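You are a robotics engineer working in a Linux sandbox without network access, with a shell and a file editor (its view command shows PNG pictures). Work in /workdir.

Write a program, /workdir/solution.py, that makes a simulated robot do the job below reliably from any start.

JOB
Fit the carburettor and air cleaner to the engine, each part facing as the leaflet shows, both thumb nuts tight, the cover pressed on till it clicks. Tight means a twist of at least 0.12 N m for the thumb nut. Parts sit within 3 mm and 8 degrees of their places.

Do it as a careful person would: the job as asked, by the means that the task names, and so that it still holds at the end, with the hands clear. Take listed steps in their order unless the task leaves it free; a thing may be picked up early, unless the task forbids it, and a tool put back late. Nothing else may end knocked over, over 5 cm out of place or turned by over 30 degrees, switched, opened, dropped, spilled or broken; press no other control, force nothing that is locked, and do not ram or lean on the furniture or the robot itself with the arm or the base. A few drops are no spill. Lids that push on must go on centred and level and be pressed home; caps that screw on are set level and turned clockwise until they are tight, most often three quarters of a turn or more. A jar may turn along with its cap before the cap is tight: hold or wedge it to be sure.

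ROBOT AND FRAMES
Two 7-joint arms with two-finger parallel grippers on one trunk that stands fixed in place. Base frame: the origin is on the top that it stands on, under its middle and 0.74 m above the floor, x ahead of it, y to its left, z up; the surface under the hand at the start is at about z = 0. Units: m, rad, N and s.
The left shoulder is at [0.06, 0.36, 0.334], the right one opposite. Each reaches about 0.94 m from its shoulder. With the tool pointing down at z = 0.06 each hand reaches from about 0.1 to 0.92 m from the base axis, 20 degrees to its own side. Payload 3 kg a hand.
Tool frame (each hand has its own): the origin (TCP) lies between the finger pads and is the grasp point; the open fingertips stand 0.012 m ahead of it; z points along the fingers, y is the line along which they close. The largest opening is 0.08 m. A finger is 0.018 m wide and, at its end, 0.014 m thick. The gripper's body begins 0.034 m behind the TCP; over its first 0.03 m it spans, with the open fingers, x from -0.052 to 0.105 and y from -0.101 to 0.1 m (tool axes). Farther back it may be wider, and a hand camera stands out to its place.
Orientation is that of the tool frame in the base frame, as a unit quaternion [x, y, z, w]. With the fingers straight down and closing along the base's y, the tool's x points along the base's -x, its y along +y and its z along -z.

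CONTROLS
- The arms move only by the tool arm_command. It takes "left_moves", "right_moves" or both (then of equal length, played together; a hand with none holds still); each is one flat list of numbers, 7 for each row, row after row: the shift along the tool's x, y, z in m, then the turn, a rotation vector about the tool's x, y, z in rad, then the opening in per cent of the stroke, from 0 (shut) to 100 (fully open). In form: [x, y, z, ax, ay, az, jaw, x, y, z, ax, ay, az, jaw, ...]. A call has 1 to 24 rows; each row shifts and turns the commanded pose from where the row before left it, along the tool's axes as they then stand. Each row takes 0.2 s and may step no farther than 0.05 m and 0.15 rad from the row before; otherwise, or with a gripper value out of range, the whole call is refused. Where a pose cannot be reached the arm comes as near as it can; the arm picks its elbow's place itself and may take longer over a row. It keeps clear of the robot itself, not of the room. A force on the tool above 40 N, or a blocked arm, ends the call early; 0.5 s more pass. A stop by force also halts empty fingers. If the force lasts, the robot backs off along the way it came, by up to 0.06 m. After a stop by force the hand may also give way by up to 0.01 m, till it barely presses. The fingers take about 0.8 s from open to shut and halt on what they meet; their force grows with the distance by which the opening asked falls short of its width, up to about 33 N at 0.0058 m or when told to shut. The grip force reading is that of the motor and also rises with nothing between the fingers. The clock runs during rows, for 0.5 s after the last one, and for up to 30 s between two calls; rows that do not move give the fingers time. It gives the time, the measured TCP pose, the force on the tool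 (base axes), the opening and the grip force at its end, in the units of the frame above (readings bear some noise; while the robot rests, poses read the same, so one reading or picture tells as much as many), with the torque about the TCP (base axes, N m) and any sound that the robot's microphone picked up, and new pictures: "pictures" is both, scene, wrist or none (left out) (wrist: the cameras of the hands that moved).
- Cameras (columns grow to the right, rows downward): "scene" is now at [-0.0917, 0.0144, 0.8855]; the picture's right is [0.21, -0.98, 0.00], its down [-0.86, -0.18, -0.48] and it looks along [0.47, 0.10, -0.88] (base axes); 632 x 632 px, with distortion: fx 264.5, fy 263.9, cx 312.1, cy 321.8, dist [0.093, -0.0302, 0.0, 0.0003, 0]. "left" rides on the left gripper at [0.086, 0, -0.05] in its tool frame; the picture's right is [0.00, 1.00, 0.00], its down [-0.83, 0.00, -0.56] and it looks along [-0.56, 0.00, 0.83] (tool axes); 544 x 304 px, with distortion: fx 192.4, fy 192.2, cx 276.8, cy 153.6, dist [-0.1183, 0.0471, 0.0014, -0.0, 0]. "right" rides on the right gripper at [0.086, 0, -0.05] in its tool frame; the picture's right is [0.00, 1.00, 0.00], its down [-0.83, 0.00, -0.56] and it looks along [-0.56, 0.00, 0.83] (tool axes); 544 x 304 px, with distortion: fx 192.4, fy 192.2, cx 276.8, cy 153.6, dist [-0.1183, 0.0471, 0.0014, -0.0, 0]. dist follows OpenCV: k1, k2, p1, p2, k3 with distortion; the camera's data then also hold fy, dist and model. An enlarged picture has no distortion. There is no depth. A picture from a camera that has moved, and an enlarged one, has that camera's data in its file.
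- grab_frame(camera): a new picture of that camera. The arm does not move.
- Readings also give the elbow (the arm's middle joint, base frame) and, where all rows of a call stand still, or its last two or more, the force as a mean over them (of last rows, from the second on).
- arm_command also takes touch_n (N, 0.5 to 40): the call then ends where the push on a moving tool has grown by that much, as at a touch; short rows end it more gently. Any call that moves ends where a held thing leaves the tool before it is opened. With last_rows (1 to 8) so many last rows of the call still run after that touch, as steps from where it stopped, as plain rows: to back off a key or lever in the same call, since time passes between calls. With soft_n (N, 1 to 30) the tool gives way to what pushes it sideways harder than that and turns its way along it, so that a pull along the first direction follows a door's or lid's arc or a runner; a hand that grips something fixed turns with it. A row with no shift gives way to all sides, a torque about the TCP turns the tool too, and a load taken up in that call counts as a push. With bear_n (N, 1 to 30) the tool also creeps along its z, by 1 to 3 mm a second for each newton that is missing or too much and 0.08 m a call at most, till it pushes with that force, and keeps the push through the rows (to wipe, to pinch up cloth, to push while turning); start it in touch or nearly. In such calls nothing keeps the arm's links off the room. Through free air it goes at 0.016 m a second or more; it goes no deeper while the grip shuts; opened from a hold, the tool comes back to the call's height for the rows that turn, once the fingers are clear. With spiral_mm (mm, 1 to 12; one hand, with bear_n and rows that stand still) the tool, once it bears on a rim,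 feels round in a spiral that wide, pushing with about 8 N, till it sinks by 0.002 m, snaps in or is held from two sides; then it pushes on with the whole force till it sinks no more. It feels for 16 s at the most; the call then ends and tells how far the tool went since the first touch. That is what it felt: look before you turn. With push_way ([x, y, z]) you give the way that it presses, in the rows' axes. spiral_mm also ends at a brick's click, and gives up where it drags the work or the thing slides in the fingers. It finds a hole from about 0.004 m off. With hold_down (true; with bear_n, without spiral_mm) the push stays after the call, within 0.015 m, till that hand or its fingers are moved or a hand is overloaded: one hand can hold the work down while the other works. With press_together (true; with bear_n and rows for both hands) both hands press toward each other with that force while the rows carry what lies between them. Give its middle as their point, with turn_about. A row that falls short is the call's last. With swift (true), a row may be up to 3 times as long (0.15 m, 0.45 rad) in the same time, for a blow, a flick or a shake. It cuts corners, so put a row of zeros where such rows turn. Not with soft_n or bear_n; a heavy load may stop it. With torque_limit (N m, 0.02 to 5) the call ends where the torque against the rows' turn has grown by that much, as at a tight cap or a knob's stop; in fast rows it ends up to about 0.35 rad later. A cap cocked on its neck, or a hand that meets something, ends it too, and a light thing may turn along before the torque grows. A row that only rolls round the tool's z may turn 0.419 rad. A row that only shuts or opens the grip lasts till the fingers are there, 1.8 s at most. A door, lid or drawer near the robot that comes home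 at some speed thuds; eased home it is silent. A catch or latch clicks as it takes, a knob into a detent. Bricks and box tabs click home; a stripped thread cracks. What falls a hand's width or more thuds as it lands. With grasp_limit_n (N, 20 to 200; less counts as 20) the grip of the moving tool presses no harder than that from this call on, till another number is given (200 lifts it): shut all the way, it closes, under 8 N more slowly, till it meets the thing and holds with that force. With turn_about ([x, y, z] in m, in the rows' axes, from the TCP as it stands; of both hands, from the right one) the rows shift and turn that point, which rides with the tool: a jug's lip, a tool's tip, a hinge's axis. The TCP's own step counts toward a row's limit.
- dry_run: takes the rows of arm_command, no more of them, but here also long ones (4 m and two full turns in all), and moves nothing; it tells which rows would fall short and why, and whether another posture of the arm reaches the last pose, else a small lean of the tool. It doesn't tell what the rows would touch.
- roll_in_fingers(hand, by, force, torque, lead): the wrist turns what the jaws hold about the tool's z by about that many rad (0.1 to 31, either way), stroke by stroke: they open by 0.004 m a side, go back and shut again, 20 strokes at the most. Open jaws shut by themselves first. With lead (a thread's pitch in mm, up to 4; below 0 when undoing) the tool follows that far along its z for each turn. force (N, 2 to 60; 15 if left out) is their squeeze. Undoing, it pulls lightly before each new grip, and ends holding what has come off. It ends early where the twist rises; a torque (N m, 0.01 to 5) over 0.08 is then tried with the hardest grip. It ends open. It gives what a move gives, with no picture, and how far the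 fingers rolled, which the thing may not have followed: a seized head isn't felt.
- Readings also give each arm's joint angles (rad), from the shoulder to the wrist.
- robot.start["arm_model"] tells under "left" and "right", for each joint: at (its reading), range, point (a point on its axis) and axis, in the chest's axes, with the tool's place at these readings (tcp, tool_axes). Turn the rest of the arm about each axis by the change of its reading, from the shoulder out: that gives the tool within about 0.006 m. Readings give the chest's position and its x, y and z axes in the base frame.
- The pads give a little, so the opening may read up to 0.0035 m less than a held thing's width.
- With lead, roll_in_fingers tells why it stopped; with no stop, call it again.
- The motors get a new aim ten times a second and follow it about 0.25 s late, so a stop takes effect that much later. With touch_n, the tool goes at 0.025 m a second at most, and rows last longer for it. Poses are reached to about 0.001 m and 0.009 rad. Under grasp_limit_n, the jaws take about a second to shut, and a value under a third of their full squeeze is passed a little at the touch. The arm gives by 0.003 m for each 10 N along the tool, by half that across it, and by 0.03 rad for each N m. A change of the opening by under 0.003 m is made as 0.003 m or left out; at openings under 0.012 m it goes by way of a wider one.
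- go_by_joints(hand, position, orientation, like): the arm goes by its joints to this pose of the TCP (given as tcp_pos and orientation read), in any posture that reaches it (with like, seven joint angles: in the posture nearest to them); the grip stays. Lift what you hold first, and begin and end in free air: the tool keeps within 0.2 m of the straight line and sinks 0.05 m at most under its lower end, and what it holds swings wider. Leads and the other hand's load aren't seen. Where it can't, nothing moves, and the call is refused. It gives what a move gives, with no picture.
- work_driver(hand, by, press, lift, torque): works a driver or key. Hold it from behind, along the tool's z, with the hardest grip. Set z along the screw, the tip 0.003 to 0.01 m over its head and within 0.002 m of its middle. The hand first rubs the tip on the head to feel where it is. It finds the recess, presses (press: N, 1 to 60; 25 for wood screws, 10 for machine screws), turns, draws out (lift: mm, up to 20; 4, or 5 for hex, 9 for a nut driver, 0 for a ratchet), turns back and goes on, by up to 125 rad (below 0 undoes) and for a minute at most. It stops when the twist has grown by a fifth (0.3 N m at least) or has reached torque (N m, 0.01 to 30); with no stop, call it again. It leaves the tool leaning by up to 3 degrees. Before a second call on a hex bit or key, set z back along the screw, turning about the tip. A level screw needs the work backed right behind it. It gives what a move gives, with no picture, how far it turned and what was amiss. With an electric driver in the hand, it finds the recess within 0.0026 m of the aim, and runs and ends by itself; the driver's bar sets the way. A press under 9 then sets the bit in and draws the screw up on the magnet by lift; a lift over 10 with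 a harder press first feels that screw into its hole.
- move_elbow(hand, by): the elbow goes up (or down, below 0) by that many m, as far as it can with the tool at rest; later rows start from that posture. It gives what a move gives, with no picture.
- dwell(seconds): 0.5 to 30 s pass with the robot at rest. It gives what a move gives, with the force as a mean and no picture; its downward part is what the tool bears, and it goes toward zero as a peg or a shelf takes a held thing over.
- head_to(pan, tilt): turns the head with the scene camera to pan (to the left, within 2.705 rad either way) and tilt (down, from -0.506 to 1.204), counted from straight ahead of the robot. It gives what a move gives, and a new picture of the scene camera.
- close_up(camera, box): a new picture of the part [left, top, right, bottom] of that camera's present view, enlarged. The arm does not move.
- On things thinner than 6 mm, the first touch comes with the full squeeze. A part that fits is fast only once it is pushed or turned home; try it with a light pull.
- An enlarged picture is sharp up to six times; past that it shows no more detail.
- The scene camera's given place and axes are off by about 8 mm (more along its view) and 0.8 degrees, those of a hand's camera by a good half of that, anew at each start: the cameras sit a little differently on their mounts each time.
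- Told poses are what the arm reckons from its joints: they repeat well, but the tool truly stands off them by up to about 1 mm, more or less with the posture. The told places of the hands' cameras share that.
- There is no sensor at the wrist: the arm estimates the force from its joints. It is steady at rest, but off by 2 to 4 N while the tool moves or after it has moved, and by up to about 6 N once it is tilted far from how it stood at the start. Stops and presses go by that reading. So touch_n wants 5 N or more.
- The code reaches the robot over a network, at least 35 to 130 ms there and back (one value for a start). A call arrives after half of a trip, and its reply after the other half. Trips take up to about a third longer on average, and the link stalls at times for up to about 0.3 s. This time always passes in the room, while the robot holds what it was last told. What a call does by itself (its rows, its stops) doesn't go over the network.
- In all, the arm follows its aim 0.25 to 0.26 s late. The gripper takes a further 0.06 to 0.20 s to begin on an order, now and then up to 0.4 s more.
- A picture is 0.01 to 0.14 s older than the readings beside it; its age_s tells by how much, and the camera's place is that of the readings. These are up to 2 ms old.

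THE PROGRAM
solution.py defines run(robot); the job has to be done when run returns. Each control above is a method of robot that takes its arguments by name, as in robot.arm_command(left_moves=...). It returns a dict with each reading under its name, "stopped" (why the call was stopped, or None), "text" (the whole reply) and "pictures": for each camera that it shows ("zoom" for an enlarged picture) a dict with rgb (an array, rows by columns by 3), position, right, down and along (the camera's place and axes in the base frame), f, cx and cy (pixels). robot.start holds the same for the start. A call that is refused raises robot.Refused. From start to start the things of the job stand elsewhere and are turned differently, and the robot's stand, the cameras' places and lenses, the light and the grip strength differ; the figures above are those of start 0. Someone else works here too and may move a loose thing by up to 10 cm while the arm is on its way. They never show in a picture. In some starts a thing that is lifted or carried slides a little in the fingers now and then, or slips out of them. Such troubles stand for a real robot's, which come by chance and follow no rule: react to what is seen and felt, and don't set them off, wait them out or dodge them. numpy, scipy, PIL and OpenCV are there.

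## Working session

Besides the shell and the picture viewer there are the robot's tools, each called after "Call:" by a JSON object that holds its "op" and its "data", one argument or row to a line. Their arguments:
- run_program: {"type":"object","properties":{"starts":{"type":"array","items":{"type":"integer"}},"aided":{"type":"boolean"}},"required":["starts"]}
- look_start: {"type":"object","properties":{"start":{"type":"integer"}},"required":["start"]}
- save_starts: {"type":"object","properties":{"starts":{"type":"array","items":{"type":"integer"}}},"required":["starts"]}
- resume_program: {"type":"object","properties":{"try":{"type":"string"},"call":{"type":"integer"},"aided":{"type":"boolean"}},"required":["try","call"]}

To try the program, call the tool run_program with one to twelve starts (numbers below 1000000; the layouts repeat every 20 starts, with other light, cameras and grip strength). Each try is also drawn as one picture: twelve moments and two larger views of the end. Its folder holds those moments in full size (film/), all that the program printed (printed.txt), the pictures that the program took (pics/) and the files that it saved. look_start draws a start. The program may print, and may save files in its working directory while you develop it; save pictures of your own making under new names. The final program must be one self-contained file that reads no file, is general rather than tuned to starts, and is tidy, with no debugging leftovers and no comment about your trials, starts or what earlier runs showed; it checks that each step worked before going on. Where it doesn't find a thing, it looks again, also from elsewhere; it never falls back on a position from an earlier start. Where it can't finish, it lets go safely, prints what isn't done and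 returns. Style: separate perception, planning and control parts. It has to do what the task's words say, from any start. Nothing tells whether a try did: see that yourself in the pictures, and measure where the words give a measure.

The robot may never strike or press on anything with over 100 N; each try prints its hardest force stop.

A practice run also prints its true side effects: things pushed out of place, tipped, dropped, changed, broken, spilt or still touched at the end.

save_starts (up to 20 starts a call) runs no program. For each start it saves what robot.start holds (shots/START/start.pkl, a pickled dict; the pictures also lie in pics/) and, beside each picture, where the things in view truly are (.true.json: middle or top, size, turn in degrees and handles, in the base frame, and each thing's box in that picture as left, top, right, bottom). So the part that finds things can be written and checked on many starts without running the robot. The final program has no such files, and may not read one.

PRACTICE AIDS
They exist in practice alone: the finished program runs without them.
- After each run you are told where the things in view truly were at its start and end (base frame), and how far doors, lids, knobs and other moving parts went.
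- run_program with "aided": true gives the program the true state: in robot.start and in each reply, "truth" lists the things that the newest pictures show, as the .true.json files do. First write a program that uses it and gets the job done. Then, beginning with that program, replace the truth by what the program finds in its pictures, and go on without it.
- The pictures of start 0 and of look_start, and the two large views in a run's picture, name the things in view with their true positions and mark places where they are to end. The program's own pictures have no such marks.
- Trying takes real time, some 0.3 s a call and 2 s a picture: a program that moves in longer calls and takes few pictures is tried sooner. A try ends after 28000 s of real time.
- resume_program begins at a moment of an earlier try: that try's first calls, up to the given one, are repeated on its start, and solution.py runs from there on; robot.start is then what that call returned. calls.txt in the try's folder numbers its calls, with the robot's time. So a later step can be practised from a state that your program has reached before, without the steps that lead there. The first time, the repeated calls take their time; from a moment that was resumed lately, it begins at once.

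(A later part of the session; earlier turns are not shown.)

```bash
cd /workdir; cat src/c_perception.py
```

```text
# =============================================================================
# Perception
# =============================================================================

class View:
    """An undistorted picture of a hand camera, with the hand's state when it was taken."""

    def __init__(self, picture, tool, opening, mount):
        self.rgb = picture['rgb']
        self.focal, self.centre = picture['f'], np.array([picture['cx'], picture['cy']])
        self.size = np.array(self.rgb.shape[1::-1])
        self.tool, self.mount = tool, mount
        self.fingers = ([block(*box) for box in finger_boxes(opening)], tool)
        self.tone = cv2.GaussianBlur(np.log(self.rgb.astype(np.float32) + 25), (0, 0), 0.9)
        self.shares = None

    @property
    def camera(self):
        return self.tool @ self.mount

    def project(self, points):
        """Pixels of points that are given in the camera's frame."""
        return points[..., :2] / np.maximum(points[..., 2:], 0.01) * self.focal + self.centre

    def pixels(self, points):
        return self.project(apply(inverse(self.camera), np.atleast_2d(points)))

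    def inside(self, pixels, border=2):
        return np.all((pixels > border) & (pixels < self.size - 1 - border), axis=-1)

    def pixel_size(self, point):
        return apply(inverse(self.camera), np.atleast_2d(point))[0, 2] / self.focal

    def colour_share(self, colour):
        """For each pixel, how surely it has this colour of the palette rather than another."""
        if self.shares is None:
            self.shares = colour_shares(self.tone)
        return self.shares[colour]


def sample(image, pixels):
    pixels = np.asarray(pixels, np.float32)
    flat = pixels.reshape(len(pixels), -1, 2)
    values = cv2.remap(image, flat, None, cv2.INTER_LINEAR, borderMode=cv2.BORDER_REPLICATE)
    return values.reshape(pixels.shape[:-1] + image.shape[2:])


def colour_shares(tone):
    """Softly sorts the pixels into the palette, by hue far more than by brightness."""
    axes = np.array([[12, -12, 0], [4.5, 4.5, -9], [0.9, 0.9, 0.9]], np.float32).T
    palette = np.log(np.array(list(PALETTE.values()), np.float32) + 25) @ axes
    score = (tone.reshape(-1, 3) @ axes) @ palette.T - 0.5 * (palette ** 2).sum(1)
    score = np.exp(np.maximum(score - score.max(1, keepdims=True), -30))
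    score /= score.sum(1, keepdims=True)
    return {name: score[:, k].reshape(tone.shape[:2]).copy() for k, name in enumerate(PALETTE)}


def visible_edges(shape, pose, view, screens=(), thorough=True):
    """The shape's edges and the limbs of its shafts, as far as the camera can see them.

    Screens are other bodies that may hide it, each as its solids and its pose.
    """
    eye = (inverse(pose) @ view.camera)[:3, 3]
    edges = [shape.edges]
    for x, radius, low, high in np.reshape(shape.shafts, (-1, 4)) * MM:
        spread = np.arccos(min(radius / np.hypot(eye[0] - x, eye[1]), 1))
        for angle in np.arctan2(eye[1], eye[0] - x) + np.array([spread, -spread]):
            edges += [(x + radius * np.cos(angle), radius * np.sin(angle), z, 0, 0, 1, 0)
                      for z in np.arange(low, high, 2 * MM)]
    edges = np.vstack(edges)
    sight = eye - edges[:, :3]
    sight /= np.linalg.norm(sight, axis=1, keepdims=True)
    seen = ~runs_into(shape.solids, edges[:, :3], sight, -0.25 * MM, 20 if thorough else 3)
    seen &= np.abs((sight * edges[:, 3:6]).sum(1)) < 0.96
    edges, sight = edges[seen], sight[seen]
    # Where the side of a sheet shows, its outline is the lower edge.
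    edges[:, 2] -= edges[:, 6] * (edges[:, 4] * sight[:, 0] > edges[:, 3] * sight[:, 1])
    for solids, place in (view.fingers, *screens) if thorough else ():
        relative = inverse(place) @ pose
        clear = ~runs_into(solids, apply(relative, edges[:, :3]), sight @ relative[:3, :3].T, 0.4 * MM, 14)
        edges, sight = edges[clear], sight[clear]
    return edges


def project_edges(view, relative, edges):
    """Pixels and image normals of edges, for a pose relative to the camera."""
    pixels = view.project(apply(relative, edges[:, :3]))
    along = view.project(apply(relative, edges[:, :3] + 0.1 * MM * edges[:, 3:6])) - pixels
    along /= np.linalg.norm(along, axis=1, keepdims=True) + 1e-12
    return pixels, along[:, ::-1] * [1, -1]


def nearest_edges(view, pixels, normals, reach):
    """How far along each normal the picture has a clear edge, and whether it has one."""
    offsets = np.arange(-np.ceil(reach) - 2, np.ceil(reach) + 2.1, 0.5)
    spots = pixels[:, None] + offsets[:, None] * normals[:, None]
    sideways = normals[:, None, ::-1] * [1.5, -1.5]
    profile = sum(sample(view.tone, spots + k * sideways) for k in (-1, 0, 1)) / 3
    slope = np.linalg.norm(profile[:, 3:] - profile[:, :-3], axis=2) / 1.5
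    before, here, after = slope[:, :-2], slope[:, 1:-1], slope[:, 2:]
    offsets = offsets[1:-4] + 0.75
    peak = (here >= before) & (here > after) & (here > 0.022)
    merit = peak * here / (here + 0.08) * np.exp(-0.5 * (offsets / (0.6 * reach)) ** 2)
    best = (np.arange(len(pixels)), merit.argmax(1))
    bend = np.minimum(before[best] - 2 * here[best] + after[best], -1e-9)
    offset = offsets[best[1]] + np.clip(0.25 * (before[best] - after[best]) / bend, -0.25, 0.25)
    return offset, peak[best] & view.inside(pixels + offset[:, None] * normals)


@dataclass
class Sighting:
    pose: np.ndarray
    support: float          # share of the edges that the views bear out
    colour: float           # share of the part's surface that has its colour

    @property
    def merit(self):
        return self.support + 0.3 * self.colour


FREE = np.array([5 * MM, 5 * MM, 5 * MM, 0.15, 0.15, 0.15])
LEVEL = np.array([5 * MM, 5 * MM, 2 * MM, 1e-4, 1e-4, 0.15])
STANDING = np.array([5 * MM, 5 * MM, 0.3 * MM, 1e-4, 1e-4, 0.1])
SLIDING = np.array([0.7 * MM, 0.7 * MM, 5 * MM, 0.05, 0.05, 0.03])
CLAMPED = np.array([0.25 * MM, 0.25 * MM, 0.4 * MM, 0.01, 0.01, 0.01])
SCREWING = np.array([0.1 * MM, 0.1 * MM, 2 * MM, 1e-4, 1e-4, 1e-4])
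REACHES = np.array([2.5, 2, 1.4, 1, 0.7, 0.7]) * MM
VIEW_WORTH = 40             # the edges in a view err together, so they count as this many at most


def edge_errors(view, edges, poses, reach):
    """Offsets of the picture's edges from those of poses[0], their rates toward the other
    poses, and the share that agrees. The unit is what an edge can be trusted to."""
    relative = inverse(view.camera) @ poses
    pixel = max(apply(relative[0], edges[:, :3])[:, 2].mean() / view.focal, 0.05 * MM)
    grain = max(1.0, 0.35 * MM / pixel)
    pixels, normals = project_edges(view, relative[0], edges)
    offset, found = nearest_edges(view, pixels, normals, max(reach / pixel, 1.5))
    rates = ((view.project(apply(relative[1:], edges[:, :3])) - pixels) * normals).sum(2).T
    agreeing = (found & (np.abs(offset) < 1.3 * grain)).sum()
    return (offset[found] / grain, rates[found] / grain,
            agreeing / max(view.inside(pixels).sum(), 0.6 * len(pixels)))


def colour_agreement(shape, view, pose):
    shares = [sample(view.colour_share(colour), view.pixels(apply(pose, points))).mean()
              for colour, points in shape.colours]
    return float(np.mean(shares))


def refine(shape, views, guess, spread=FREE, screens=()):
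    """The pose, expected within spread of the guess, that fits the edges in the views best."""
    centred, x = guess @ frame(shape.middle), np.zeros(6)
    probes = np.vstack([np.zeros(6), np.eye(6) * 1e-5])
    seen = [(view, visible_edges(shape, guess, view, screens)) for view in views]
    if any(len(edges) < 12 for _, edges in seen):
        return Sighting(guess, 0.0, 0.0)
    for reach in REACHES:
        poses = np.array([nudged(centred, x + probe) for probe in probes]) @ frame(-shape.middle)
        errors, rates, supports = zip(*(edge_errors(*entry, poses, reach) for entry in seen))
        errors, rates, step = np.concatenate(errors), np.vstack(rates) * 1e5, np.zeros(6)
        worth = min(1.0, VIEW_WORTH * len(views) / max(len(errors), 1))
        for width in np.geomspace(max(reach / (0.5 * MM), 1.0), 0.7, 4):
            weighted = worth * rates.T / (1 + ((errors - rates @ step) / width) ** 2)
            step = np.linalg.solve(weighted @ rates + np.diag(spread ** -2),
                                   weighted @ errors - x * spread ** -2)
        x = x + step
    pose = nudged(centred, x) @ frame(-shape.middle)
    return Sighting(pose, min(supports), colour_agreement(shape, views[-1], pose))


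def solve_mount(views, flanges):
    """The camera's true mount and the flange's pose, from where each view alone put the flange.

    Also returns by how much each view disagrees with that, in metres.
    """
    points = ENGINE.edges[::6, :3]
    first = levelled(flanges[0], FLANGE_Z)
    seen = [view.project(apply(inverse(view.camera) @ nearest_twin(ENGINE, flange, first), points))
            for view, flange in zip(views, flanges)]
    sizes = [view.pixel_size(first[:3, 3]) for view in views]
    spread = np.array([8 * MM] * 3 + [0.02] * 3 + [0.03, 0.03, 0.5 * MM, 0.002, 0.002, 0.1])

    def errors(x):
        mount, flange = nudged(CAMERA_MOUNT, x[:6]), nudged(first, x[6:])
        return [(view.project(apply(inverse(view.tool @ mount) @ flange, points)) - pixels) * size
                for view, pixels, size in zip(views, seen, sizes)]

    x = least_squares(lambda x: np.r_[np.ravel(errors(x)) / (0.8 * MM), x / spread],
                      np.zeros(12), x_scale=spread).x
    misfits = np.sqrt(np.mean(np.square(errors(x)), axis=(1, 2)) * 2)
    return nudged(CAMERA_MOUNT, x[:6]), nudged(first, x[6:]), misfits


def match(shape, view, guesses, slack, spread=FREE, screens=(), tries=3):
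    """Slides each guess over the picture by up to slack, and refines the likeliest ones."""
    pixel = view.pixel_size(apply(guesses[0], shape.middle[None]))
    scale = min(1.0, pixel / (min(1.1 * MM, shape.radius / 14)))
    span = int(np.ceil(slack / pixel * scale))
    small = cv2.resize(view.tone, None, fx=scale, fy=scale, interpolation=cv2.INTER_AREA)
    across, down = (cv2.Sobel(small, cv2.CV_32F, k, 1 - k, scale=0.125) for k in (1, 0))
    bearing = np.dstack([(across ** 2 - down ** 2).sum(2), 2 * (across * down).sum(2)])
    bearing /= (across ** 2 + down ** 2).sum(2)[..., None] + 0.06 ** 2
    bearing = np.pad(cv2.GaussianBlur(bearing, (0, 0), 0.8), [(span, span), (span, span), (0, 0)])
    windows = sliding_window_view(bearing, (2 * span + 1, 2 * span + 1), (0, 1))
    camera, ranked = view.camera, []
    for guess in guesses:
        edges = visible_edges(shape, guess, view, screens, thorough=len(guesses) < 10)[::2]
        relative = inverse(camera) @ guess
        pixels, normals = project_edges(view, relative, edges)
        shown = view.inside(pixels, 1 / scale)
        if shown.sum() < 8:
            continue
        u, v = np.round((pixels[shown] + 0.5) * scale - 0.5).astype(int).T
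        nx, ny = normals[shown].T
        wanted = np.c_[nx ** 2 - ny ** 2, 2 * nx * ny].astype(np.float32)
        score = np.tensordot(wanted, windows[v, u], 2) / np.sqrt(len(edges))
        row, column = np.unravel_index(score.argmax(), score.shape)
        slide = camera[:3, :2] @ (np.array([column, row]) - span) * pixel / scale
        ranked.append((score.max(), frame(slide) @ guess))
    ranked.sort(key=lambda entry: -entry[0])
    found = [refine(shape, [view], pose, spread, screens) for _, pose in ranked[:tries]]
    return max(found, key=lambda sighting: sighting.merit, default=Sighting(guesses[0], 0.0, 0.0))


WORK_AREA = np.array([[0.11, -0.8], [0.6, 0.8]])


def colour_spots(view, colour, radius, height):
    """Points at a height where the view shows a patch of the colour, the clearest first."""
    camera, cell = view.camera, max(radius / 8, 1.5 * MM)
    corners = np.array([[0, 0], [1, 0], [0, 1], [1, 1]]) * view.size
    rays = np.c_[(corners - view.centre) / view.focal, np.ones(4)] @ camera[:3, :3].T
    ground = camera[:2, 3] + rays[:, :2] * (camera[2, 3] - height) / np.maximum(-rays[:, 2:], 0.3)
    low, high = np.maximum(ground.min(0), WORK_AREA[0]), np.minimum(ground.max(0), WORK_AREA[1])
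    if np.any(high - low < 2 * cell):
        return []
    grid = np.stack(np.meshgrid(*map(np.arange, low, high, (cell, cell)), [height], indexing='ij'), -1)[:, :, 0]
    pixels = view.pixels(grid)
    patch = sample(view.colour_share(colour), pixels) * view.inside(pixels).astype(np.float32)
    size = radius / cell
    offsets = np.arange(-int(1.7 * size), int(1.7 * size) + 1)
    distance = np.hypot(*np.meshgrid(offsets, offsets))
    disc, rim = distance <= size, (distance > 1.2 * size) & (distance <= 1.7 * size)
    response = cv2.filter2D(patch, -1, disc / disc.sum() - rim / rim.sum(), borderType=cv2.BORDER_CONSTANT)
    peaks = (response == cv2.dilate(response, disc.astype(np.uint8))) & (response > 0.06)
    return list(grid[peaks][np.argsort(-response[peaks])])


def postures(shape, middle):
    """The ways in which the shape may lie with its middle at a point."""
    yaws = np.arange(0, 2 * np.pi / shape.fold, 12 * DEG) if shape.fold else [0.0]
    leans = [np.eye(4)]
    if shape.height > 10 * MM and shape.radius > 20 * MM:
        angles = (0.25, 0.5) if shape is INSULATOR else () if shape.fold else (0.15,)
        leans += [turn(angle * np.cos(way), angle * np.sin(way))
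                  for angle in angles for way in np.arange(8) * np.pi / 4]
    turns = [lean @ turn(z=yaw) for lean in leans for yaw in yaws]
    turns += [turn(z=yaw) @ rest for rest in shape.rests for yaw in np.arange(0, np.pi, 15 * DEG)]
    return [frame(middle) @ turned @ frame(-shape.middle) for turned in turns]


def settle(shape, views, sighting, screens=()):
    """Tries the sighting level and facing the other way, and keeps what fits best."""
    if shape.fold == 1:
        other = refine(shape, views, sighting.pose @ turn(z=np.pi), screens=screens)
        sighting = max(sighting, other, key=lambda entry: entry.merit)
    if tilt(sighting.pose) < 12 * DEG:
        middle = apply(sighting.pose, shape.middle[None])[0]
        flat = frame(middle) @ turn(z=heading(sighting.pose)) @ frame(-shape.middle)
        flat = refine(shape, views, flat, LEVEL, screens)
        if flat.support > sighting.support - 0.03:
            return flat
    return sighting


def identify(shape, view, middle, slack, screens=()):
    """Looks for the shape, lying any way, near a point."""
    sighting = match(shape, view, postures(shape, middle), slack, screens=screens, tries=4)
    return settle(shape, [view], sighting, screens)


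def track(shape, view, pose, slack, screens=()):
    """Looks for the shape near a pose, and failing that lying any way around there."""
    sighting = settle(shape, [view], match(shape, view, [pose], slack, screens=screens), screens)
    if sighting.support < 0.85:
        other = identify(shape, view, apply(pose, shape.middle[None])[0], 2 * slack, screens)
        sighting = max(sighting, other, key=lambda entry: entry.merit)
    return replace(sighting, pose=nearest_twin(shape, sighting.pose, pose))


def lift_onto_bench(shape, view, pose, bench):
    """The pose drawn toward the camera till the part is no longer sunk in the bench."""
    sight = view.camera[:3, 3] - pose[:3, 3]
    sunk = -clearance(BENCH, apply(inverse(bench) @ pose, shape.hull)).min()
    return frame(sight / sight[2] * max(sunk, 0)) @ pose


def face_engine(view, flange):
    """The flange's pose with x toward the spark plug, where the stand lies bare."""
    poses = [flange @ twin for twin in twins(ENGINE)]
    return max(poses, key=lambda pose: sample(view.colour_share('blue'),
                                              view.pixels(apply(pose, BARE_STAND))).mean())
```

```bash
cd /workdir; cat src/d_planning.py src/e_control.py
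```

```text
# =============================================================================
# Planning
# =============================================================================

SIDES = {'left': 1, 'right': -1}
CRUISE = 0.30               # height at which the tool travels
HOVER, NEAR = 0.08, 0.025   # the stops on the way down to a grasp
ENTRY, GATE = 0.006, 0.06   # heights of a held part above what it is put on


class Chain:
    """The kinematics of one arm."""

    def __init__(self, start, side):
        model = start['arm_model'][side]
        chest = frame(start['chest position'], np.array(start['chest axes']).T)
        axes = np.array(model['axis']) @ chest[:3, :3].T
        self.axes = axes / np.linalg.norm(axes, axis=1, keepdims=True)
        self.points = apply(chest, np.array(model['point']))
        self.rest = np.array(model['at'])
        self.low, self.high = np.array(model['range']).T
        self.tool = chest @ frame(model['tcp'], np.array(model['tool_axes']).T)
        self.shoulder = self.points[0]
        self.roll_sense = np.sign(self.axes[6] @ self.tool[:3, 2])

    def forward(self, joints):
        """Tool poses and Jacobians for rows of joint angles."""
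        pose, points, axes = np.tile(np.eye(4), (len(joints), 1, 1)), [], []
        for point, axis, angles in zip(self.points, self.axes, (joints - self.rest).T):
            points.append(pose[:, :3, :3] @ point + pose[:, :3, 3])
            axes.append(pose[:, :3, :3] @ axis)
            cross = np.zeros((4, 4))
            cross[:3] = np.c_[np.cross(np.eye(3), axis), np.cross(point, axis)]
            angles = angles[:, None, None]
            pose = pose @ (np.eye(4) + np.sin(angles) * cross + (1 - np.cos(angles)) * (cross @ cross))
        pose, points, axes = pose @ self.tool, np.stack(points, 1), np.stack(axes, 1)
        jacobian = np.concatenate([np.cross(axes, pose[:, None, :3, 3] - points), 0.3 * axes], 2)
        return pose, jacobian.transpose(0, 2, 1)

    def solve(self, targets, joints, rounds):
        """Joint angles near the given ones that reach the targets, and the errors that remain."""
        low, high = self.low + 0.05, self.high - 0.05
        for _ in range(rounds):
            poses, jacobian = self.forward(joints)
            twist = Rotation.from_matrix(targets[:, :3, :3] @ poses[:, :3, :3].transpose(0, 2, 1))
            error = np.c_[targets[:, :3, 3] - poses[:, :3, 3], 0.3 * twist.as_rotvec()]
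            for _ in range(2):
                flipped = jacobian.transpose(0, 2, 1)
                step = (flipped @ np.linalg.solve(jacobian @ flipped + 1e-4 * np.eye(6), error[..., None]))[..., 0]
                stuck = ((joints <= low) & (step < 0)) | ((joints >= high) & (step > 0))
                jacobian = jacobian * ~stuck[:, None]
            step *= 0.4 / np.maximum(np.abs(step).max(1, keepdims=True), 0.4)
            joints = np.clip(joints + step, low, high)
        return joints, np.linalg.norm(error, axis=1)

    def strain(self, joints):
        """How awkward postures are: near the joints' stops, or with elbow or wrist turned out."""
        room = np.minimum(joints - self.low, self.high - joints)
        return (np.exp(-room / 0.15).sum(1) + 0.15 * joints[:, 2] ** 2 + 0.15 * joints[:, 4] ** 2
                + 0.03 * (joints[:, 6] - (self.low[6] + self.high[6]) / 2) ** 2)

    def follow(self, routes, wrists=(0.0,)):
        """For routes of poses (n, stops, 4, 4): the strain of following each, infinite where
        the arm cannot, and its joint angles at the last stop."""
        reach = routes[:, 0, :2, 3] - self.shoulder[:2]
        bearing = np.arctan2(reach[:, 1], reach[:, 0]) * self.axes[0, 2]
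        seeds = np.array([(0, 0.1, 0, 2.4, wrist, 0.6 if wrist == 0 else 0, roll)
                          for wrist in wrists for roll in (-2.6, -0.8, 1.0)])
        joints = np.tile(seeds, (len(routes), 1))
        joints[:, 0] = np.repeat(bearing, len(seeds))
        strain = np.zeros(len(joints))
        for k, targets in enumerate(np.repeat(routes, len(seeds), 0).transpose(1, 0, 2, 3)):
            alive = np.isfinite(strain)
            if alive.any():
                joints[alive], error = self.solve(targets[alive], joints[alive], 8 if k else 22)
                strain[alive] = np.where(error < 0.5 * MM,
                                         np.maximum(strain[alive], self.strain(joints[alive])), np.inf)
        best = strain.reshape(len(routes), -1).argmin(1) + np.arange(len(routes)) * len(seeds)
        return strain[best], joints[best]

    def posture(self, pose):
        strain, joints = self.follow(pose[None, None])
        return joints[0] if np.isfinite(strain[0]) else None


@dataclass(eq=False)
class Part:
    shape: Shape
    pose: np.ndarray = None         # None while it is not known where the part is
    step: Step = None               # set once it is on the engine

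    @property
    def body(self):
        return self.shape.solids, self.pose

    @property
    def middle(self):
        return apply(self.pose, self.shape.middle[None])[0]


class Scene:
    """What is known of the bench."""

    def __init__(self):
        self.engine = self.bench = None
        self.parts = [Part(step.shape) for step in LEAFLET]

    def stack(self, without=None):
        return [part for part in self.parts if part.step and part is not without]

    def loose(self, without=None):
        return [part for part in self.parts
                if part.pose is not None and not part.step and part is not without]

    def move_engine(self, engine):
        for part in self.stack():
            part.pose = engine @ inverse(self.engine) @ part.pose
        self.engine = engine
        if self.bench is None:
            self.bench = engine

    def top(self, without=None):
        """The height of the engine with what is on it."""
        return max([self.engine[2, 3] + STUD_HEIGHT * MM]
                   + [part.pose[2, 3] + part.shape.height for part in self.stack(without)])

    def bodies(self, without=None):
        return [(BENCH + LEAFLET_STAND, self.bench), (ENGINE_BODY, self.engine),
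                *(part.body for part in self.stack(without) + self.loose(without))]

    def assembly(self, without=None):
        return assembly(tuple(part.step for part in self.stack(without)))

    def seat(self, step):
        """Where the step's part belongs."""
        return self.engine @ step.seat

    def free_spots(self, part):
        """Places on the board with the most room to set the part down."""
        spots = apply(self.bench, np.array([(x, y, 0) for x in np.arange(-340, 341, 40)
                                            for y in np.arange(-80, 81, 40)]) * MM)
        spots[:, 2] = BOARD_Z + 0.02
        room = np.min([clearance(solids, apply(inverse(pose), spots))
                       for solids, pose in self.bodies(part)[1:]], 0)
        spots = spots[np.argsort(-room)[:6]]
        return [shift(x, y, BOARD_Z) @ turn(z=yaw) for x, y, _ in spots
                for yaw in np.arange(4) * np.pi / 2]


def least_clearance(bodies, points, enough=0.02):
    """The least distance of the points from the bodies, as far as it is under enough."""
    for solids, pose in bodies:
        local = apply(inverse(pose), points)
        for solid in solids:
            low, high, radius, half_x, half_y, at_x, at_y = solid[:7]
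            close = local[(local[:, 2] < high + enough) & (np.abs(local[:, 0] - at_x) < half_x + radius + enough)
                          & (np.abs(local[:, 1] - at_y) < half_y + radius + enough)]
            if len(close):
                enough = min(enough, clearance([solid], close).min())
            if enough < 0:
                return enough
    return enough


@dataclass
class Fetch:
    """A way to pick a part up."""
    side: str
    grip: Grip
    ideal: np.ndarray       # the tool's pose in the part's frame, if nothing is in the way
    hold: np.ndarray        # and raised clear of what is
    gate: np.ndarray        # where the way down begins
    joints: np.ndarray      # the arm's posture there
    cost: float


@dataclass
class Delivery:
    """A way to bring a held part to a goal."""
    goal: np.ndarray        # the part's pose
    drop: float             # how far above the goal the hand has to let go
    gate: np.ndarray
    joints: np.ndarray
    cost: float


class Planner:
    def __init__(self, start, scene):
        self.scene = scene
        self.chains = {side: Chain(start, side) for side in SIDES}
        self.columns = [([prism(-340, 100, 80)], frame(chain.shoulder)) for chain in self.chains.values()]
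        self.plinths = [([prism(-340, 100, 88)], pose) for _, pose in self.columns]

    def holds(self, part):
        """Every grip of the part in which the hand comes from above, with its cost."""
        shape = part.shape
        for twin in twins(shape, 12, flipped=True):
            for grip in shape.grips:
                centred = grip.point[1] == 0 and shape.fold != 1
                for angle in [grip.angle] if centred else [grip.angle, grip.angle + 180]:
                    for pitch in shape.pitches:
                        hold = (twin @ frame(np.array(grip.point) * MM)
                                @ pointing_down(angle * DEG, pitch * DEG) @ shift(z=grip.bite * MM - FINGERTIP))
                        if tilt(part.pose @ hold) > 128 * DEG:
                            yield grip, hold, grip.cost + (pitch / 40) ** 2 + abs(pitch) / 100

    def clear_hold(self, part, grip, ideal):
        """The hold, raised as little as keeps the open hand off everything, and its cost; or None."""
        others, points = self.scene.bodies(part) + self.columns, hand_points(grip.opening)
        for lift in np.arange(0, 1 if grip.bottoms else grip.bite - 0.5, 1.5) * MM:
            grasp = shift(z=lift) @ part.pose @ ideal
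            room = least_clearance(others, apply(grasp, points), 8 * MM)
            if room > 0.8 * MM and least_clearance([part.body], apply(grasp, points), MM) > 0.4 * MM:
                return inverse(part.pose) @ grasp, 60 * (8 * MM - room) + 100 * lift
        return None

    def way_up(self, side, grasp):
        """The poses from a grasp up to the height of travel, away from the arms' columns."""
        hover = grasp @ shift(z=-HOVER)
        spot = hover[:2, 3]
        for other, chain in self.chains.items():
            reach = spot - chain.shoulder[:2]
            spot = chain.shoulder[:2] + reach * max(1, (0.33 if other == side else 0.28) / np.linalg.norm(reach))
        gate = frame((*spot, max(CRUISE, hover[2, 3])), grasp[:3, :3])
        return [grasp, grasp @ shift(z=-NEAR), hover, between(hover, gate, 0.33), between(hover, gate, 0.67), gate]

    def fetches(self, part):
        """The ways to pick the part up, the best first."""
        others = self.scene.bodies(part) + self.columns
        clear = [(grip, ideal, found[0], cost + found[1]) for grip, ideal, cost in self.holds(part)
                 if (found := self.clear_hold(part, grip, ideal))]
        for wrists in ((0.0,), (2.5, -2.5)) if clear else ():
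            fetches = []
            for side, chain in self.chains.items():
                routes = np.array([self.way_up(side, part.pose @ hold) for _, _, hold, _ in clear])
                far = abs(part.pose[1, 3] - chain.shoulder[1])
                for (*way, cost), route, strain, joints in zip(clear, routes, *chain.follow(routes, wrists)):
                    if np.isfinite(strain):
                        fetches.append((Fetch(side, *way, route[-1], joints, cost + strain + 2.5 * far), route))
            for fetch, route in sorted(fetches, key=lambda entry: entry[0].cost):
                points = hand_points(fetch.grip.opening)
                if all(least_clearance(others, apply(pose, points), margin) >= margin
                       for pose, margin in zip(route[1:], np.array([2, 10, 15, 15, 15]) * MM)):
                    yield fetch

    def lookout(self, part, hold, goal):
        """A pose above the goal from which the camera sees past the held part to what is there."""
        tool = shift(z=self.scene.top(part) + GATE - goal[2, 3]) @ goal @ hold
        eye = (tool @ CAMERA_MOUNT)[:3, 3]
        back = np.r_[tool[:2, 0] / np.linalg.norm(tool[:2, 0]), 0]
        sight = apply(tool @ inverse(hold), part.shape.hull) - eye
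        shadow = eye + sight * ((self.scene.top(part) - eye[2]) / np.minimum(sight[:, 2:], -0.02))
        overlap = ((shadow - goal[:3, 3]) @ back).max() + max(part.shape.radius, ENGINE.radius)
        return frame(-back * np.clip(overlap, 0, 0.1)) @ tool

    def delivery(self, side, part, grip, hold, goals, max_drop):
        """The best way to bring the part, held like this, to one of the goals; or None."""
        if hold[2, 2] > 0:
            goals = [goal @ twins(part.shape, 1, flipped=True)[-1] for goal in goals]
        bodies = self.scene.bodies(part) + self.columns
        tools = [goal @ hold for goal in goals]
        gates = [self.lookout(part, hold, goal) for goal in goals]
        strains, joints = self.chains[side].follow(np.array(
            [(tool, between(tool, gate, 0.5), gate) for tool, gate in zip(tools, gates)]))
        points = np.vstack([hand_points(grip.width * MM)[::2], hand_points(grip.release)])
        best = None
        for k in np.argsort(strains):
            if strains[k] >= (best.cost if best else np.inf):
                break
            drop = 0.0
            while drop <= max_drop:
                room = least_clearance(bodies, apply(shift(z=drop) @ tools[k], points), MM)
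                if room >= 0.7 * MM:
                    break
                drop += max(MM - room, MM)
            cost = strains[k] + 15 * drop
            if drop <= max_drop and (best is None or cost < best.cost):
                best = Delivery(goals[k], drop, gates[k], joints[k], cost)
        return best

    def transfers(self, part, goals, max_drop):
        """The fetches after which the part can be brought to one of the goals, good ones first."""
        found = []
        for fetch in self.fetches(part):
            while found and (len(found) > 3 or found[0][0] <= fetch.cost):
                yield found.pop(0)[1]
            delivery = self.delivery(fetch.side, part, fetch.grip, fetch.hold, goals, max_drop)
            if delivery:
                found.append((fetch.cost + delivery.cost, fetch))
                found.sort(key=lambda entry: entry[0])
        yield from (fetch for _, fetch in found)

    def viewpoint(self, side, target, distance, yaw=0.0, pitch=0.35, angle=25 * DEG):
        """A tool pose whose camera sees the target at this distance and angle from the fingers.

        The yaw counts from the direction in which the arm reaches out.
        """
        reach = target[:2] - self.chains[side].shoulder[:2]
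        turned = pointing_down(np.arctan2(reach[1], reach[0]) + yaw, pitch)
        sight = CAMERA_MOUNT[:3, 3] + distance * np.array([-np.sin(angle), 0, np.cos(angle)])
        return frame(target - turned[:3, :3] @ sight) @ turned


# =============================================================================
# Control
# =============================================================================

ROW_TIME, ROWS_PER_CALL = 0.2, 24
ROW_TURN, ROW_ROLL = 0.13, 0.415            # rad in a row, and in a row that only rolls
FAST, STEADY, SLOW, CREEP = 0.2, 0.1, 0.025, 0.012      # m/s
TOUCH, NUDGE, PRESS = 7.0, 11.0, 38.0                   # N


class Setback(Exception):
    """Something did not go as planned; the step may be tried again."""


class Hand:
    """One arm with its gripper and its camera."""

    def __init__(self, robot, side):
        self.robot, self.side = robot, side
        self.lens = robot.start['pictures'][side]
        self.mount = CAMERA_MOUNT
        self.jaws = STROKE
        self.note(robot.start)

    def note(self, reply, aim=None):
        """Takes in a reply. Rows go on from the aim, about which the measured pose scatters."""
        self.pose = frame(reply[self.side + '_tcp_pos'],
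                          Rotation.from_quat(reply[self.side + '_orientation']).as_matrix())
        self.opening = reply[self.side + '_gripper_width']
        self.joints = np.array(reply[self.side + '_joint angles'])
        self.force = np.array(reply[self.side + '_force'])
        self.stopped, self.text = reply['stopped'], reply['text']
        self.aim = self.pose if aim is None or self.stopped else aim

    def play(self, rows, **options):
        """Plays rows of shift, turn and opening. Returns whether all of them ran."""
        for first in range(0, len(rows), ROWS_PER_CALL):
            call, aim = np.array(rows[first:first + ROWS_PER_CALL], float), self.aim
            for row in call:
                aim = aim @ shift(*row[:3]) @ turn(*row[3:6])
            call[:, 6] *= 100 / STROKE
            self.note(self.robot.arm_command(**{self.side + '_moves': call.ravel().tolist()}, **options), aim)
            if self.stopped:
                return False
        return True

    def rows(self, stops, speed):
        """Rows along straight lines through the stops."""
        rows, here = [], self.aim
        for stop in stops:
            step = step_between(here, stop)
            count = max(np.linalg.norm(step[:3]) / (speed * ROW_TIME), np.linalg.norm(step[3:]) / ROW_TURN)
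            count = int(np.ceil(count - 1e-6))
            for _ in range(count):
                axes = here[:3, :3].T
                rows.append([*(axes @ step[:3] / count), *(axes @ step[3:] / count), self.jaws])
                here = nudged(here, step / count)
        return rows

    def arrive(self, target):
        if not is_near(self.pose, target, 4 * MM, 2 * DEG):
            self.aim = self.pose
            raise Setback('the arm fell short')
        self.aim = between(self.aim, self.pose, 0.25)

    def glide(self, *stops, speed=STEADY):
        if not self.play(self.rows(stops, speed)):
            raise Setback('the arm met something')
        self.arrive(stops[-1])

    def feel(self, target, force=TOUCH, speed=SLOW):
        """Moves slowly till the tool touches something. Returns how far it stayed short."""
        self.play(self.rows([target], speed), touch_n=force)
        return np.linalg.norm(self.pose[:3, 3] - target[:3, 3])

    def can_follow(self, stops):
        rows = np.array(self.rows(stops, FAST)[:ROWS_PER_CALL])
        rows[:, 6] *= 100 / STROKE
        reply = self.robot.dry_run(**{self.side + '_moves': rows.ravel().tolist()})
        return 'every row is in reach' in reply['text']

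    def travel(self, target, joints):
        """Goes by the joints through free air. Returns whether the robot would."""
        try:
            reply = self.robot.go_by_joints(
                hand=self.side, position=target[:3, 3].tolist(), like=joints.tolist(),
                orientation=Rotation.from_matrix(target[:3, :3]).as_quat().tolist())
        except self.robot.Refused:
            return False
        self.note(reply, target)
        self.arrive(target)
        return True

    def open(self, opening):
        self.jaws = min(opening, STROKE)
        self.rest()

    def rest(self):
        self.play([[0] * 6 + [self.jaws]] * 2)

    def shut(self, force):
        self.jaws = 0.0
        self.play([[0] * 7] * 2, grasp_limit_n=force)

    def roll_rows(self, angle, opening):
        count = int(np.ceil(abs(angle) / ROW_ROLL))
        return [[0] * 5 + [angle / count, opening]] * count

    def roll(self, angle):
        if not self.play(self.roll_rows(angle, self.jaws)):
            raise Setback('the fingers met something as they turned')

    def stroke(self, angle, push):
        """Grips hard, leans on what it holds and turns it; then lets go and winds back."""
        opening = self.jaws
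        rows = [[0] * 7, [0, 0, push, 0, 0, 0, 0], *self.roll_rows(angle, 0),
                [0] * 6 + [opening], [0, 0, -push, 0, 0, 0, opening], *self.roll_rows(-angle, opening)]
        if not self.play(rows, grasp_limit_n=200):
            raise Setback('a stroke was stopped')

    def look(self, points=None, margin=0.0):
        """A view that takes in the points and a margin round them; without points, all there is."""
        size = np.array(self.lens['rgb'].shape[1::-1])
        low, high = np.zeros(2), size
        if points is not None:
            local = apply(inverse(self.pose @ self.mount), np.atleast_2d(points))
            local[:, 2] = np.maximum(local[:, 2], 0.03)
            corners = np.vstack([local + (x * margin, y * margin, 0) for x in (-1, 1) for y in (-1, 1)])
            corners[:, :2] = np.clip(corners[:, :2] / corners[:, 2:], -1.6, 1.6) * corners[:, 2:]
            matrix = np.array([[self.lens['f'], 0, self.lens['cx']], [0, self.lens['f'], self.lens['cy']], [0, 0, 1]])
            pixels = cv2.projectPoints(corners, np.zeros(3), np.zeros(3), matrix, np.array(self.lens['dist']))[0][:, 0]
            half = np.clip(np.ptp(pixels, axis=0) / 2, size / 12, size / 2)
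            middle = np.clip((pixels.min(0) + pixels.max(0)) / 2, half, size - half)
            low, high = middle - half, middle + half
        reply = self.robot.close_up(camera=self.side, box=[int(edge) for edge in (*low, *high)])
        return View(reply['pictures']['zoom'], self.pose, self.opening, self.mount)
```

```bash
cd /workdir; cat src/f_job.py
```

```text
# =============================================================================
# The job
# =============================================================================

ATTEMPTS = 8
STROKE_TURN, STROKES = 10 * ROW_ROLL, 18
NUT_RUN = 6.5 * MM          # how far above its seat a nut meets the thread
# Where else to try a part that lands on a rim: along the camera's line of sight, then across it.
PROBES = np.array([(0, 0), (-1.3, 0), (1.3, 0), (0, -1.3), (0, 1.3), (-2.6, 0), (2.6, 0)]) * MM


class GiveUp(Exception):
    """The job cannot be finished."""


def is_sure(sighting):
    return sighting.support > 0.6 and sighting.merit > 0.75


@dataclass
class Load:
    """The part in the working hand."""
    part: Part
    grip: Grip
    hold: np.ndarray        # the tool's pose in the part's frame
    tries: int = 0          # how often it has been offered to the engine


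class Job:
    def __init__(self, robot):
        self.scene = Scene()
        self.planner = Planner(robot.start, self.scene)
        self.hands = {side: Hand(robot, side) for side in SIDES}
        self.hand = None            # the one at work
        self.way_out = []           # poses that lead it back up to free air
        self.load = None
        self.calibrated, self.parked, self.done = set(), set(), []

    def run(self):
        self.find_engine()
        self.search(self.scene.parts)
        for step in LEAFLET:
            self.fit(step)
            self.done.append(step)

    def stand_down(self):
        """Puts down what is in the hand and lifts the hand clear."""
        try:
            if self.load:
                self.recover()
            if self.load:
                self.set_down()
            self.withdraw()
        except (Setback, GiveUp) as why:
            print(f'Could not clear the hand: {why}.')

    # ---- getting about ------------------------------------------------------

    def withdraw(self):
        way = [pose for pose in self.way_out if pose[2, 3] > self.hand.pose[2, 3]]
        for stops, speed in ((way[:1], STEADY), (way[1:], FAST)):
            if stops:
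                self.hand.glide(*stops, speed=speed)
        self.way_out = []

    def go(self, hand, pose):
        joints = self.planner.chains[hand.side].posture(pose)
        return joints is not None and hand.travel(pose, joints)

    def park(self, side):
        if side not in self.parked:
            self.go(self.hands[side], shift(0.3, 0.66 * SIDES[side], 0.38) @ pointing_down(0.9 * SIDES[side]))
            self.parked.add(side)

    def take_turn(self, side):
        """Puts one hand to work, with the other out of its way."""
        self.withdraw()
        self.park(next(other for other in SIDES if other != side))
        self.parked.discard(side)
        self.hand = self.hands[side]
        if side not in self.calibrated and self.scene.engine is not None:
            self.calibrate()
        return self.hand

    # ---- looking ------------------------------------------------------------

    def overview(self, side, x, y):
        """The whole picture of a hand's camera from high over a place on the bench, or None."""
        hand = self.take_turn(side)
        return hand.look() if self.go(hand, shift(x, y, 0.42) @ pointing_down(0, 0.35)) else None

    def look_at(self, shape, pose, margin):
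        return self.hand.look(apply(pose, shape.hull), margin)

    def screens(self):
        """What may hide the engine from the camera, apart from the fingers."""
        return [(self.load.part.shape.solids, self.hand.pose @ inverse(self.load.hold))] if self.load else []

    def find_engine(self):
        scene, shape = self.scene, self.scene.assembly()
        for side, y in (('right', -0.1), ('left', 0.1), ('right', -0.3), ('left', 0.3)):
            view = self.overview(side, 0.365, y)
            for spot in colour_spots(view, 'blue', 0.11, 0.02)[:2] if view else ():
                spot[2] = FLANGE_Z
                if not self.go(self.hand, self.planner.viewpoint(side, spot, 0.34)):
                    continue
                sighting = identify(shape, self.hand.look(spot, 0.07 + shape.radius), spot, 0.07)
                if is_sure(sighting):
                    scene.move_engine(face_engine(self.hand.look(spot, 0.18), levelled(sighting.pose, FLANGE_Z)))
                    return
        raise GiveUp('the engine is not to be seen')

    def calibrate(self):
        """Finds how the camera sits on the hand, from views of the flange from several sides."""
        hand, engine, shape = self.hand, self.scene.engine, self.scene.assembly()
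        target = engine[:3, 3] + (0, 0, STUD_HEIGHT * MM / 2)
        views, flanges = [], []
        for distance, yaw, pitch, angle in ((0.34, 0, 0.35, 12), (0.21, -75, 0, 38), (0.22, 0, -0.1, 32),
                                            (0.21, 105, 0, 38), (0.24, 20, 0.3, 52), (0.26, -40, 0.1, 30),
                                            (0.26, 60, 0.1, 30)):
            if len(views) == 5:
                break
            if self.go(hand, self.planner.viewpoint(hand.side, target, distance, yaw * DEG, pitch, angle * DEG)):
                view = self.look_at(shape, engine, 0.025)
                sighting = match(shape, view, [engine @ turn(z=a) for a in (-0.06, 0, 0.06)], 0.03)
                if is_sure(sighting):
                    views.append(view)
                    flanges.append(sighting.pose)
        if len(views) < 3:
            raise GiveUp(f'the {hand.side} camera does not make out the flange')
        hand.mount, flange, _ = solve_mount(views, flanges)
        self.scene.move_engine(nearest_twin(ENGINE, levelled(flange, FLANGE_Z), engine))
        self.calibrated.add(hand.side)

    def search(self, parts):
        """Looks over the bench, from one place after another, till the parts are found."""
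        middle = self.scene.bench[1, 3]
        for x, y in ((0.365, -0.24), (0.365, 0.24), (0.33, 0.05), (0.33, -0.05), (0.33, 0.42), (0.33, -0.42),
                     (0.45, -0.15), (0.45, 0.15)):
            missing = [part for part in parts if part.pose is None]
            if not missing:
                return
            view = self.overview('left' if y > 0 else 'right', x, middle + y)
            for part in sorted(missing, key=lambda part: -part.shape.radius) if view else ():
                self.seek(part, view)

    def seek(self, part, overview):
        """Zooms in on the patches of the part's colour till one of them is the part."""
        shape, scene = part.shape, self.scene
        taken = [(LEAFLET_STAND, scene.bench), *scene.bodies()[1:], *self.planner.plinths]
        spots = [spot for spot in colour_spots(overview, shape.colours[0][0], 0.9 * shape.radius + 2 * MM,
                                               BOARD_Z + max(shape.height / 2, 8 * MM))
                 if abs(spot[1] - overview.camera[1, 3]) < 0.33 and least_clearance(taken, spot[None]) > 3 * MM]
        for spot in spots[:3]:
            slack = 0.008 + shape.radius / 2
            view = self.hand.look(spot, shape.radius + slack)
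            sighting = identify(shape, view, spot, slack)
            middle = apply(sighting.pose, shape.middle[None])
            if is_sure(sighting) and all(np.linalg.norm(other.middle - middle) > shape.radius
                                         for other in scene.loose() if other.shape is shape):
                part.pose = lift_onto_bench(shape, view, sighting.pose, scene.bench)
                return

    def sight_engine(self):
        """Measures again where the engine stands."""
        shape, engine = self.scene.assembly(), self.scene.engine
        sighting = match(shape, self.look_at(shape, engine, 0.008), [engine], 0.008, STANDING, self.screens())
        if sighting.support < 0.6:
            self.set_down()
            self.find_engine()
            raise Setback('the engine was not where it had been')
        trust = 0.4 if is_near(sighting.pose, engine, 1.5 * MM, 2 * DEG) else 1.0
        self.scene.move_engine(levelled(between(engine, sighting.pose, trust), FLANGE_Z))

    def sight_load(self):
        """Measures how the part sits in the fingers."""
        load, shape = self.load, self.load.part.shape
        pose = self.hand.pose @ inverse(load.hold)
        view = self.look_at(shape, pose, 0.008)
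        swung = [self.hand.pose @ turn(y=angle * DEG) @ inverse(load.hold) for angle in (0, -8, 8, -18, 18, -32, 32)]
        sighting = match(shape, view, swung[:1], 0.004)
        if sighting.support < 0.8:
            sighting = max(sighting, match(shape, view, swung, 0.012), key=lambda entry: entry.merit)
        if not is_sure(sighting):
            load.tries += 1
            raise Setback('it is not in the fingers as it should be')
        seen = nearest_twin(shape, sighting.pose, pose)
        if is_near(seen, pose, 1.2 * MM, 2.5 * DEG):
            seen = refine(shape, [view], pose, CLAMPED).pose
        load.hold = inverse(seen) @ self.hand.pose

    def sight_seated(self, part):
        """How far above its seat the part lies, or None if it is not seen there."""
        shape, seat = part.shape, self.scene.seat(part.step)
        screens = [(self.scene.assembly(part).solids, self.scene.engine)]
        guesses = [shift(z=rise * MM) @ seat for rise in (0, 6, 12, 20, 30, 40, 50)]
        for yaw in (None, -50, 50):
            if yaw is None or self.go(self.hand, self.planner.viewpoint(
                    self.hand.side, part.middle, 0.17 + shape.radius, yaw * DEG, 0, 40 * DEG)):
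                view = self.hand.look(apply(np.array(guesses)[[0, 2]], shape.hull).reshape(-1, 3), 0.008)
                sighting = max((refine(shape, [view], guess, SLIDING, screens) for guess in guesses[:2]),
                               key=lambda entry: entry.merit)
                if sighting.support < 0.8:
                    other = match(shape, view, guesses, 0.004, SLIDING, screens)
                    sighting = max(sighting, other, key=lambda entry: entry.merit)
                if is_sure(sighting) and sighting.colour > 0.15:
                    return sighting.pose
        return None

    # ---- the steps ----------------------------------------------------------

    def fit(self, step):
        for attempt in range(ATTEMPTS):
            try:
                if attempt:
                    self.recover()
                return self.attempt(step)
            except Setback as setback:
                print(f'{step.shape.name}: {setback}')
        raise GiveUp(f'the {step.shape.name} would not go on')

    def attempt(self, step):
        spare = [part for part in self.scene.parts if part.shape is step.shape and part.step in (None, step)]
        part = self.load.part if self.load else min(spare, key=lambda part: (not part.step, part.pose is None))
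        if not part.step:
            if not self.load:
                self.fetch(part, step)
            self.insert(step)
        pose = self.sight_seated(part)
        if pose is None:
            part.step = part.pose = None
            raise Setback('it is not on the engine')
        if step.shape is NUT:
            self.tighten(part, pose)
        elif not is_near(pose, self.scene.seat(step), 2.5 * MM, 6 * DEG):
            print('NOT SEATED')

    def recover(self):
        """Finds out whether the part is still in the hand, and lifts the hand clear."""
        if self.load:
            self.hand.rest()
            if not self.is_gripping(self.load.grip):
                self.load.part.pose, self.load = None, None
        if not self.load and self.hand.jaws == 0:
            self.hand.open(self.hand.opening + 8 * MM)
        self.withdraw()

    def goals(self, step):
        """The poses in which the step's part may be seated, and how far it may slide there alone."""
        return [self.scene.seat(step) @ twin for twin in twins(step.shape)], (step.guided - step.level) * MM

    def fetch(self, part, step):
        self.search([part])
        if part.pose is None:
            raise GiveUp(f'the {part.shape.name} is not to be found')
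        for fetch in self.planner.transfers(part, *self.goals(step)):
            if self.approach(part, fetch):
                return self.pick(part, fetch)
        self.inspect(part)
        raise Setback('there is no way to take hold of it')

    def inspect(self, part):
        """Takes a close look at a loose part."""
        hand = self.take_turn('left' if part.pose[1, 3] > self.scene.bench[1, 3] else 'right')
        pose, part.pose = part.pose, None
        for pitch in (0.1, 0.35, 0.6):
            if self.go(hand, self.planner.viewpoint(hand.side, pose[:3, 3], 0.33, 0, pitch)):
                sighting = track(part.shape, self.look_at(part.shape, pose, 0.02), pose, 0.015)
                part.pose = sighting.pose if is_sure(sighting) else None
                return

    def approach(self, part, fetch):
        """Takes the hand to the top of the way down. Returns whether the arm can go all of it."""
        hand = self.take_turn(fetch.side)
        grasp = part.pose @ fetch.hold
        return hand.travel(fetch.gate, fetch.joints) and hand.can_follow([grasp @ shift(z=-HOVER), grasp])

    def pick(self, part, fetch):
        hand, shape, grip, planned, views = self.hand, part.shape, fetch.grip, part.pose, []
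        hand.jaws = grip.opening
        for back, speed in ((HOVER, FAST), (NEAR, STEADY)):
            self.way_out.insert(0, hand.aim)
            hand.glide(part.pose @ fetch.hold @ shift(z=-back), speed=speed)
            views.append(self.look_at(shape, part.pose, 0.015))
            sighting = track(shape, views[-1], part.pose, 0.012)
            if not is_sure(sighting):
                part.pose = None
                raise Setback('it is no longer where it was')
            if len(views) > 1 and is_near(sighting.pose, part.pose, 3 * MM, 8 * DEG):
                sighting = settle(shape, views, refine(shape, views, sighting.pose))
            part.pose = nearest_twin(shape, sighting.pose, planned)
            clear = self.planner.clear_hold(part, grip, fetch.ideal)
            if not clear or not is_near(part.pose, planned, 0.015, 12 * DEG):
                raise Setback('it lies otherwise than it seemed')
        grasp = part.pose @ clear[0]
        hand.glide(grasp @ shift(z=-0.8 * NEAR), speed=SLOW)
        hand.feel(grasp @ shift(z=5 * MM * grip.bottoms))
        if (inverse(grasp) @ hand.pose)[2, 3] < -2.5 * MM:
            raise Setback('the fingers touched something on the way down')
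        # The fingers centre the part between them.
        hold = inverse(part.pose) @ hand.pose @ shift(y=(inverse(hand.pose) @ grasp)[1, 3])
        hand.shut(shape.squeeze)
        if not self.is_gripping(grip):
            raise Setback('the fingers did not close on it')
        self.load = Load(part, grip, hold)
        self.withdraw()

    def is_gripping(self, grip):
        return max(grip.width - 5, 1) < self.hand.opening / MM < grip.width + 2.5

    def deliver(self, goals, max_drop):
        """Takes the load to the top of the way down to one of the goals. Returns that way, or None."""
        load = self.load
        delivery = self.planner.delivery(self.hand.side, load.part, load.grip, load.hold, goals, max_drop)
        return delivery if delivery and self.hand.travel(delivery.gate, delivery.joints) else None

    def set_down(self):
        """Puts the load on a free spot of the board."""
        hand, load = self.hand, self.load
        self.withdraw()
        delivery = self.deliver(self.scene.free_spots(load.part), 8 * MM)
        if not delivery:
            raise GiveUp(f'there is no room to put the {load.part.shape.name} down')
        tool = shift(z=delivery.drop) @ delivery.goal @ load.hold
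        self.way_out = [shift(z=HOVER) @ tool, delivery.gate]
        hand.glide(self.way_out[0], shift(z=NEAR) @ tool)
        hand.feel(shift(z=-3 * MM) @ tool)
        hand.open(load.grip.release)
        load.part.pose, self.load = delivery.goal, None
        self.withdraw()

    def insert(self, step):
        hand, scene, load = self.hand, self.scene, self.load
        part = load.part
        delivery = load.tries < 2 and self.deliver(*self.goals(step))
        if not delivery:
            self.set_down()
            raise Setback('it needs a fresh grip')
        self.sight_load()
        self.sight_engine()
        goal = nearest_twin(part.shape, scene.seat(step), delivery.goal)
        entry = shift(z=scene.top() + ENTRY - goal[2, 3]) @ goal
        self.way_out = [shift(z=0.03) @ entry @ load.hold, delivery.gate]
        hand.glide(self.way_out[0], shift(z=0.004) @ entry @ load.hold)
        load.tries += 1
        if not self.lower(step, goal, entry[2, 3], delivery.drop):
            raise Setback('it does not find its place')
        if part.shape is COVER:
            self.press_cover()
        hand.open(load.grip.release)
        self.load, part.step, part.pose = None, step, scene.seat(step)
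        self.withdraw()

    def lower(self, step, goal, height, drop):
        """Lowers the load from a height, a little aside after each miss. Returns whether it went on."""
        hand, load, shape = self.hand, self.load, step.shape
        guided = FLANGE_Z + step.guided * MM
        for probe in PROBES:
            self.sight_load()
            aside = frame(turn(z=heading(hand.pose))[:3, :2] @ probe) @ goal
            above = shift(z=height - goal[2, 3]) @ aside @ load.hold
            hand.glide(above, speed=SLOW)
            bottom = goal[2, 3] + drop - (0 if drop else 3 * MM)
            for level, speed in ((max(height - 0.014, bottom), CREEP), (bottom, SLOW)):
                hand.feel(shift(z=level - height) @ above, NUDGE, speed)
                if hand.stopped:
                    break
            level = (hand.pose @ inverse(load.hold) @ frame(shape.middle))[2, 3] - shape.height / 2
            if not hand.stopped or level < guided or not self.is_gripping(load.grip):
                return True
            height = min(height, level + ENTRY)
            hand.glide(shift(z=height - level) @ hand.aim, speed=SLOW)
        return False

    def press_cover(self):
        hand = self.hand
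        hand.feel(shift(z=-0.025) @ hand.aim, PRESS, CREEP)

    def tighten(self, part, nut):
        hand, chain = self.hand, self.planner.chains[self.hand.side]
        seat = self.scene.seat(part.step)
        reach = seat[:2, 3] - chain.shoulder[:2]
        tool = frame(seat[:3, 3] + (0, 0, NUT.height + 2 * MM)) @ pointing_down(np.arctan2(reach[1], reach[0]))
        gate = shift(z=0.07) @ tool
        if not self.go(hand, gate):
            raise Setback('the nut is out of reach')
        hand.jaws = NUT.grips[0].release + 2 * MM
        self.way_out = [gate]
        hand.glide(shift(z=0.025) @ tool)
        nut = match(NUT, self.look_at(NUT, nut, 0.008), [levelled(nut, nut[2, 3])], 0.003, LEVEL).pose
        tool[:2, 3] = (nut[:2, 3] + seat[:2, 3]) / 2
        hand.glide(shift(z=0.022) @ tool, speed=SLOW)
        if hand.feel(tool) > 3 * MM:
            raise Setback('the fingers touched something on the way down')
        middle = (chain.low[6] + chain.high[6]) / 2
        hand.roll((middle - hand.joints[6]) * chain.roll_sense - STROKE_TURN / 2)
        heights = []
        for _ in range(STROKES):
            hand.stroke(STROKE_TURN, 1.0 * MM)
            nut = refine(NUT, [self.look_at(NUT, nut, 0.008)], nut, SCREWING).pose
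            heights.append(nut[2, 3] - seat[2, 3])
            if len(heights) > 2 and heights[-3] - heights[-1] < 0.6 * MM and heights[-1] < 2 * MM:
                return self.withdraw()
        raise Setback('it does not run down')


def run(robot):
    job = Job(robot)
    try:
        job.run()
    except (GiveUp, Setback) as why:
        job.stand_down()
        left = ', '.join(step.shape.name for step in LEAFLET[len(job.done):])
        print(f'Stopped: {why}. Not fitted: {left}.')
    else:
        print('The carburettor and the air cleaner are fitted.')
```

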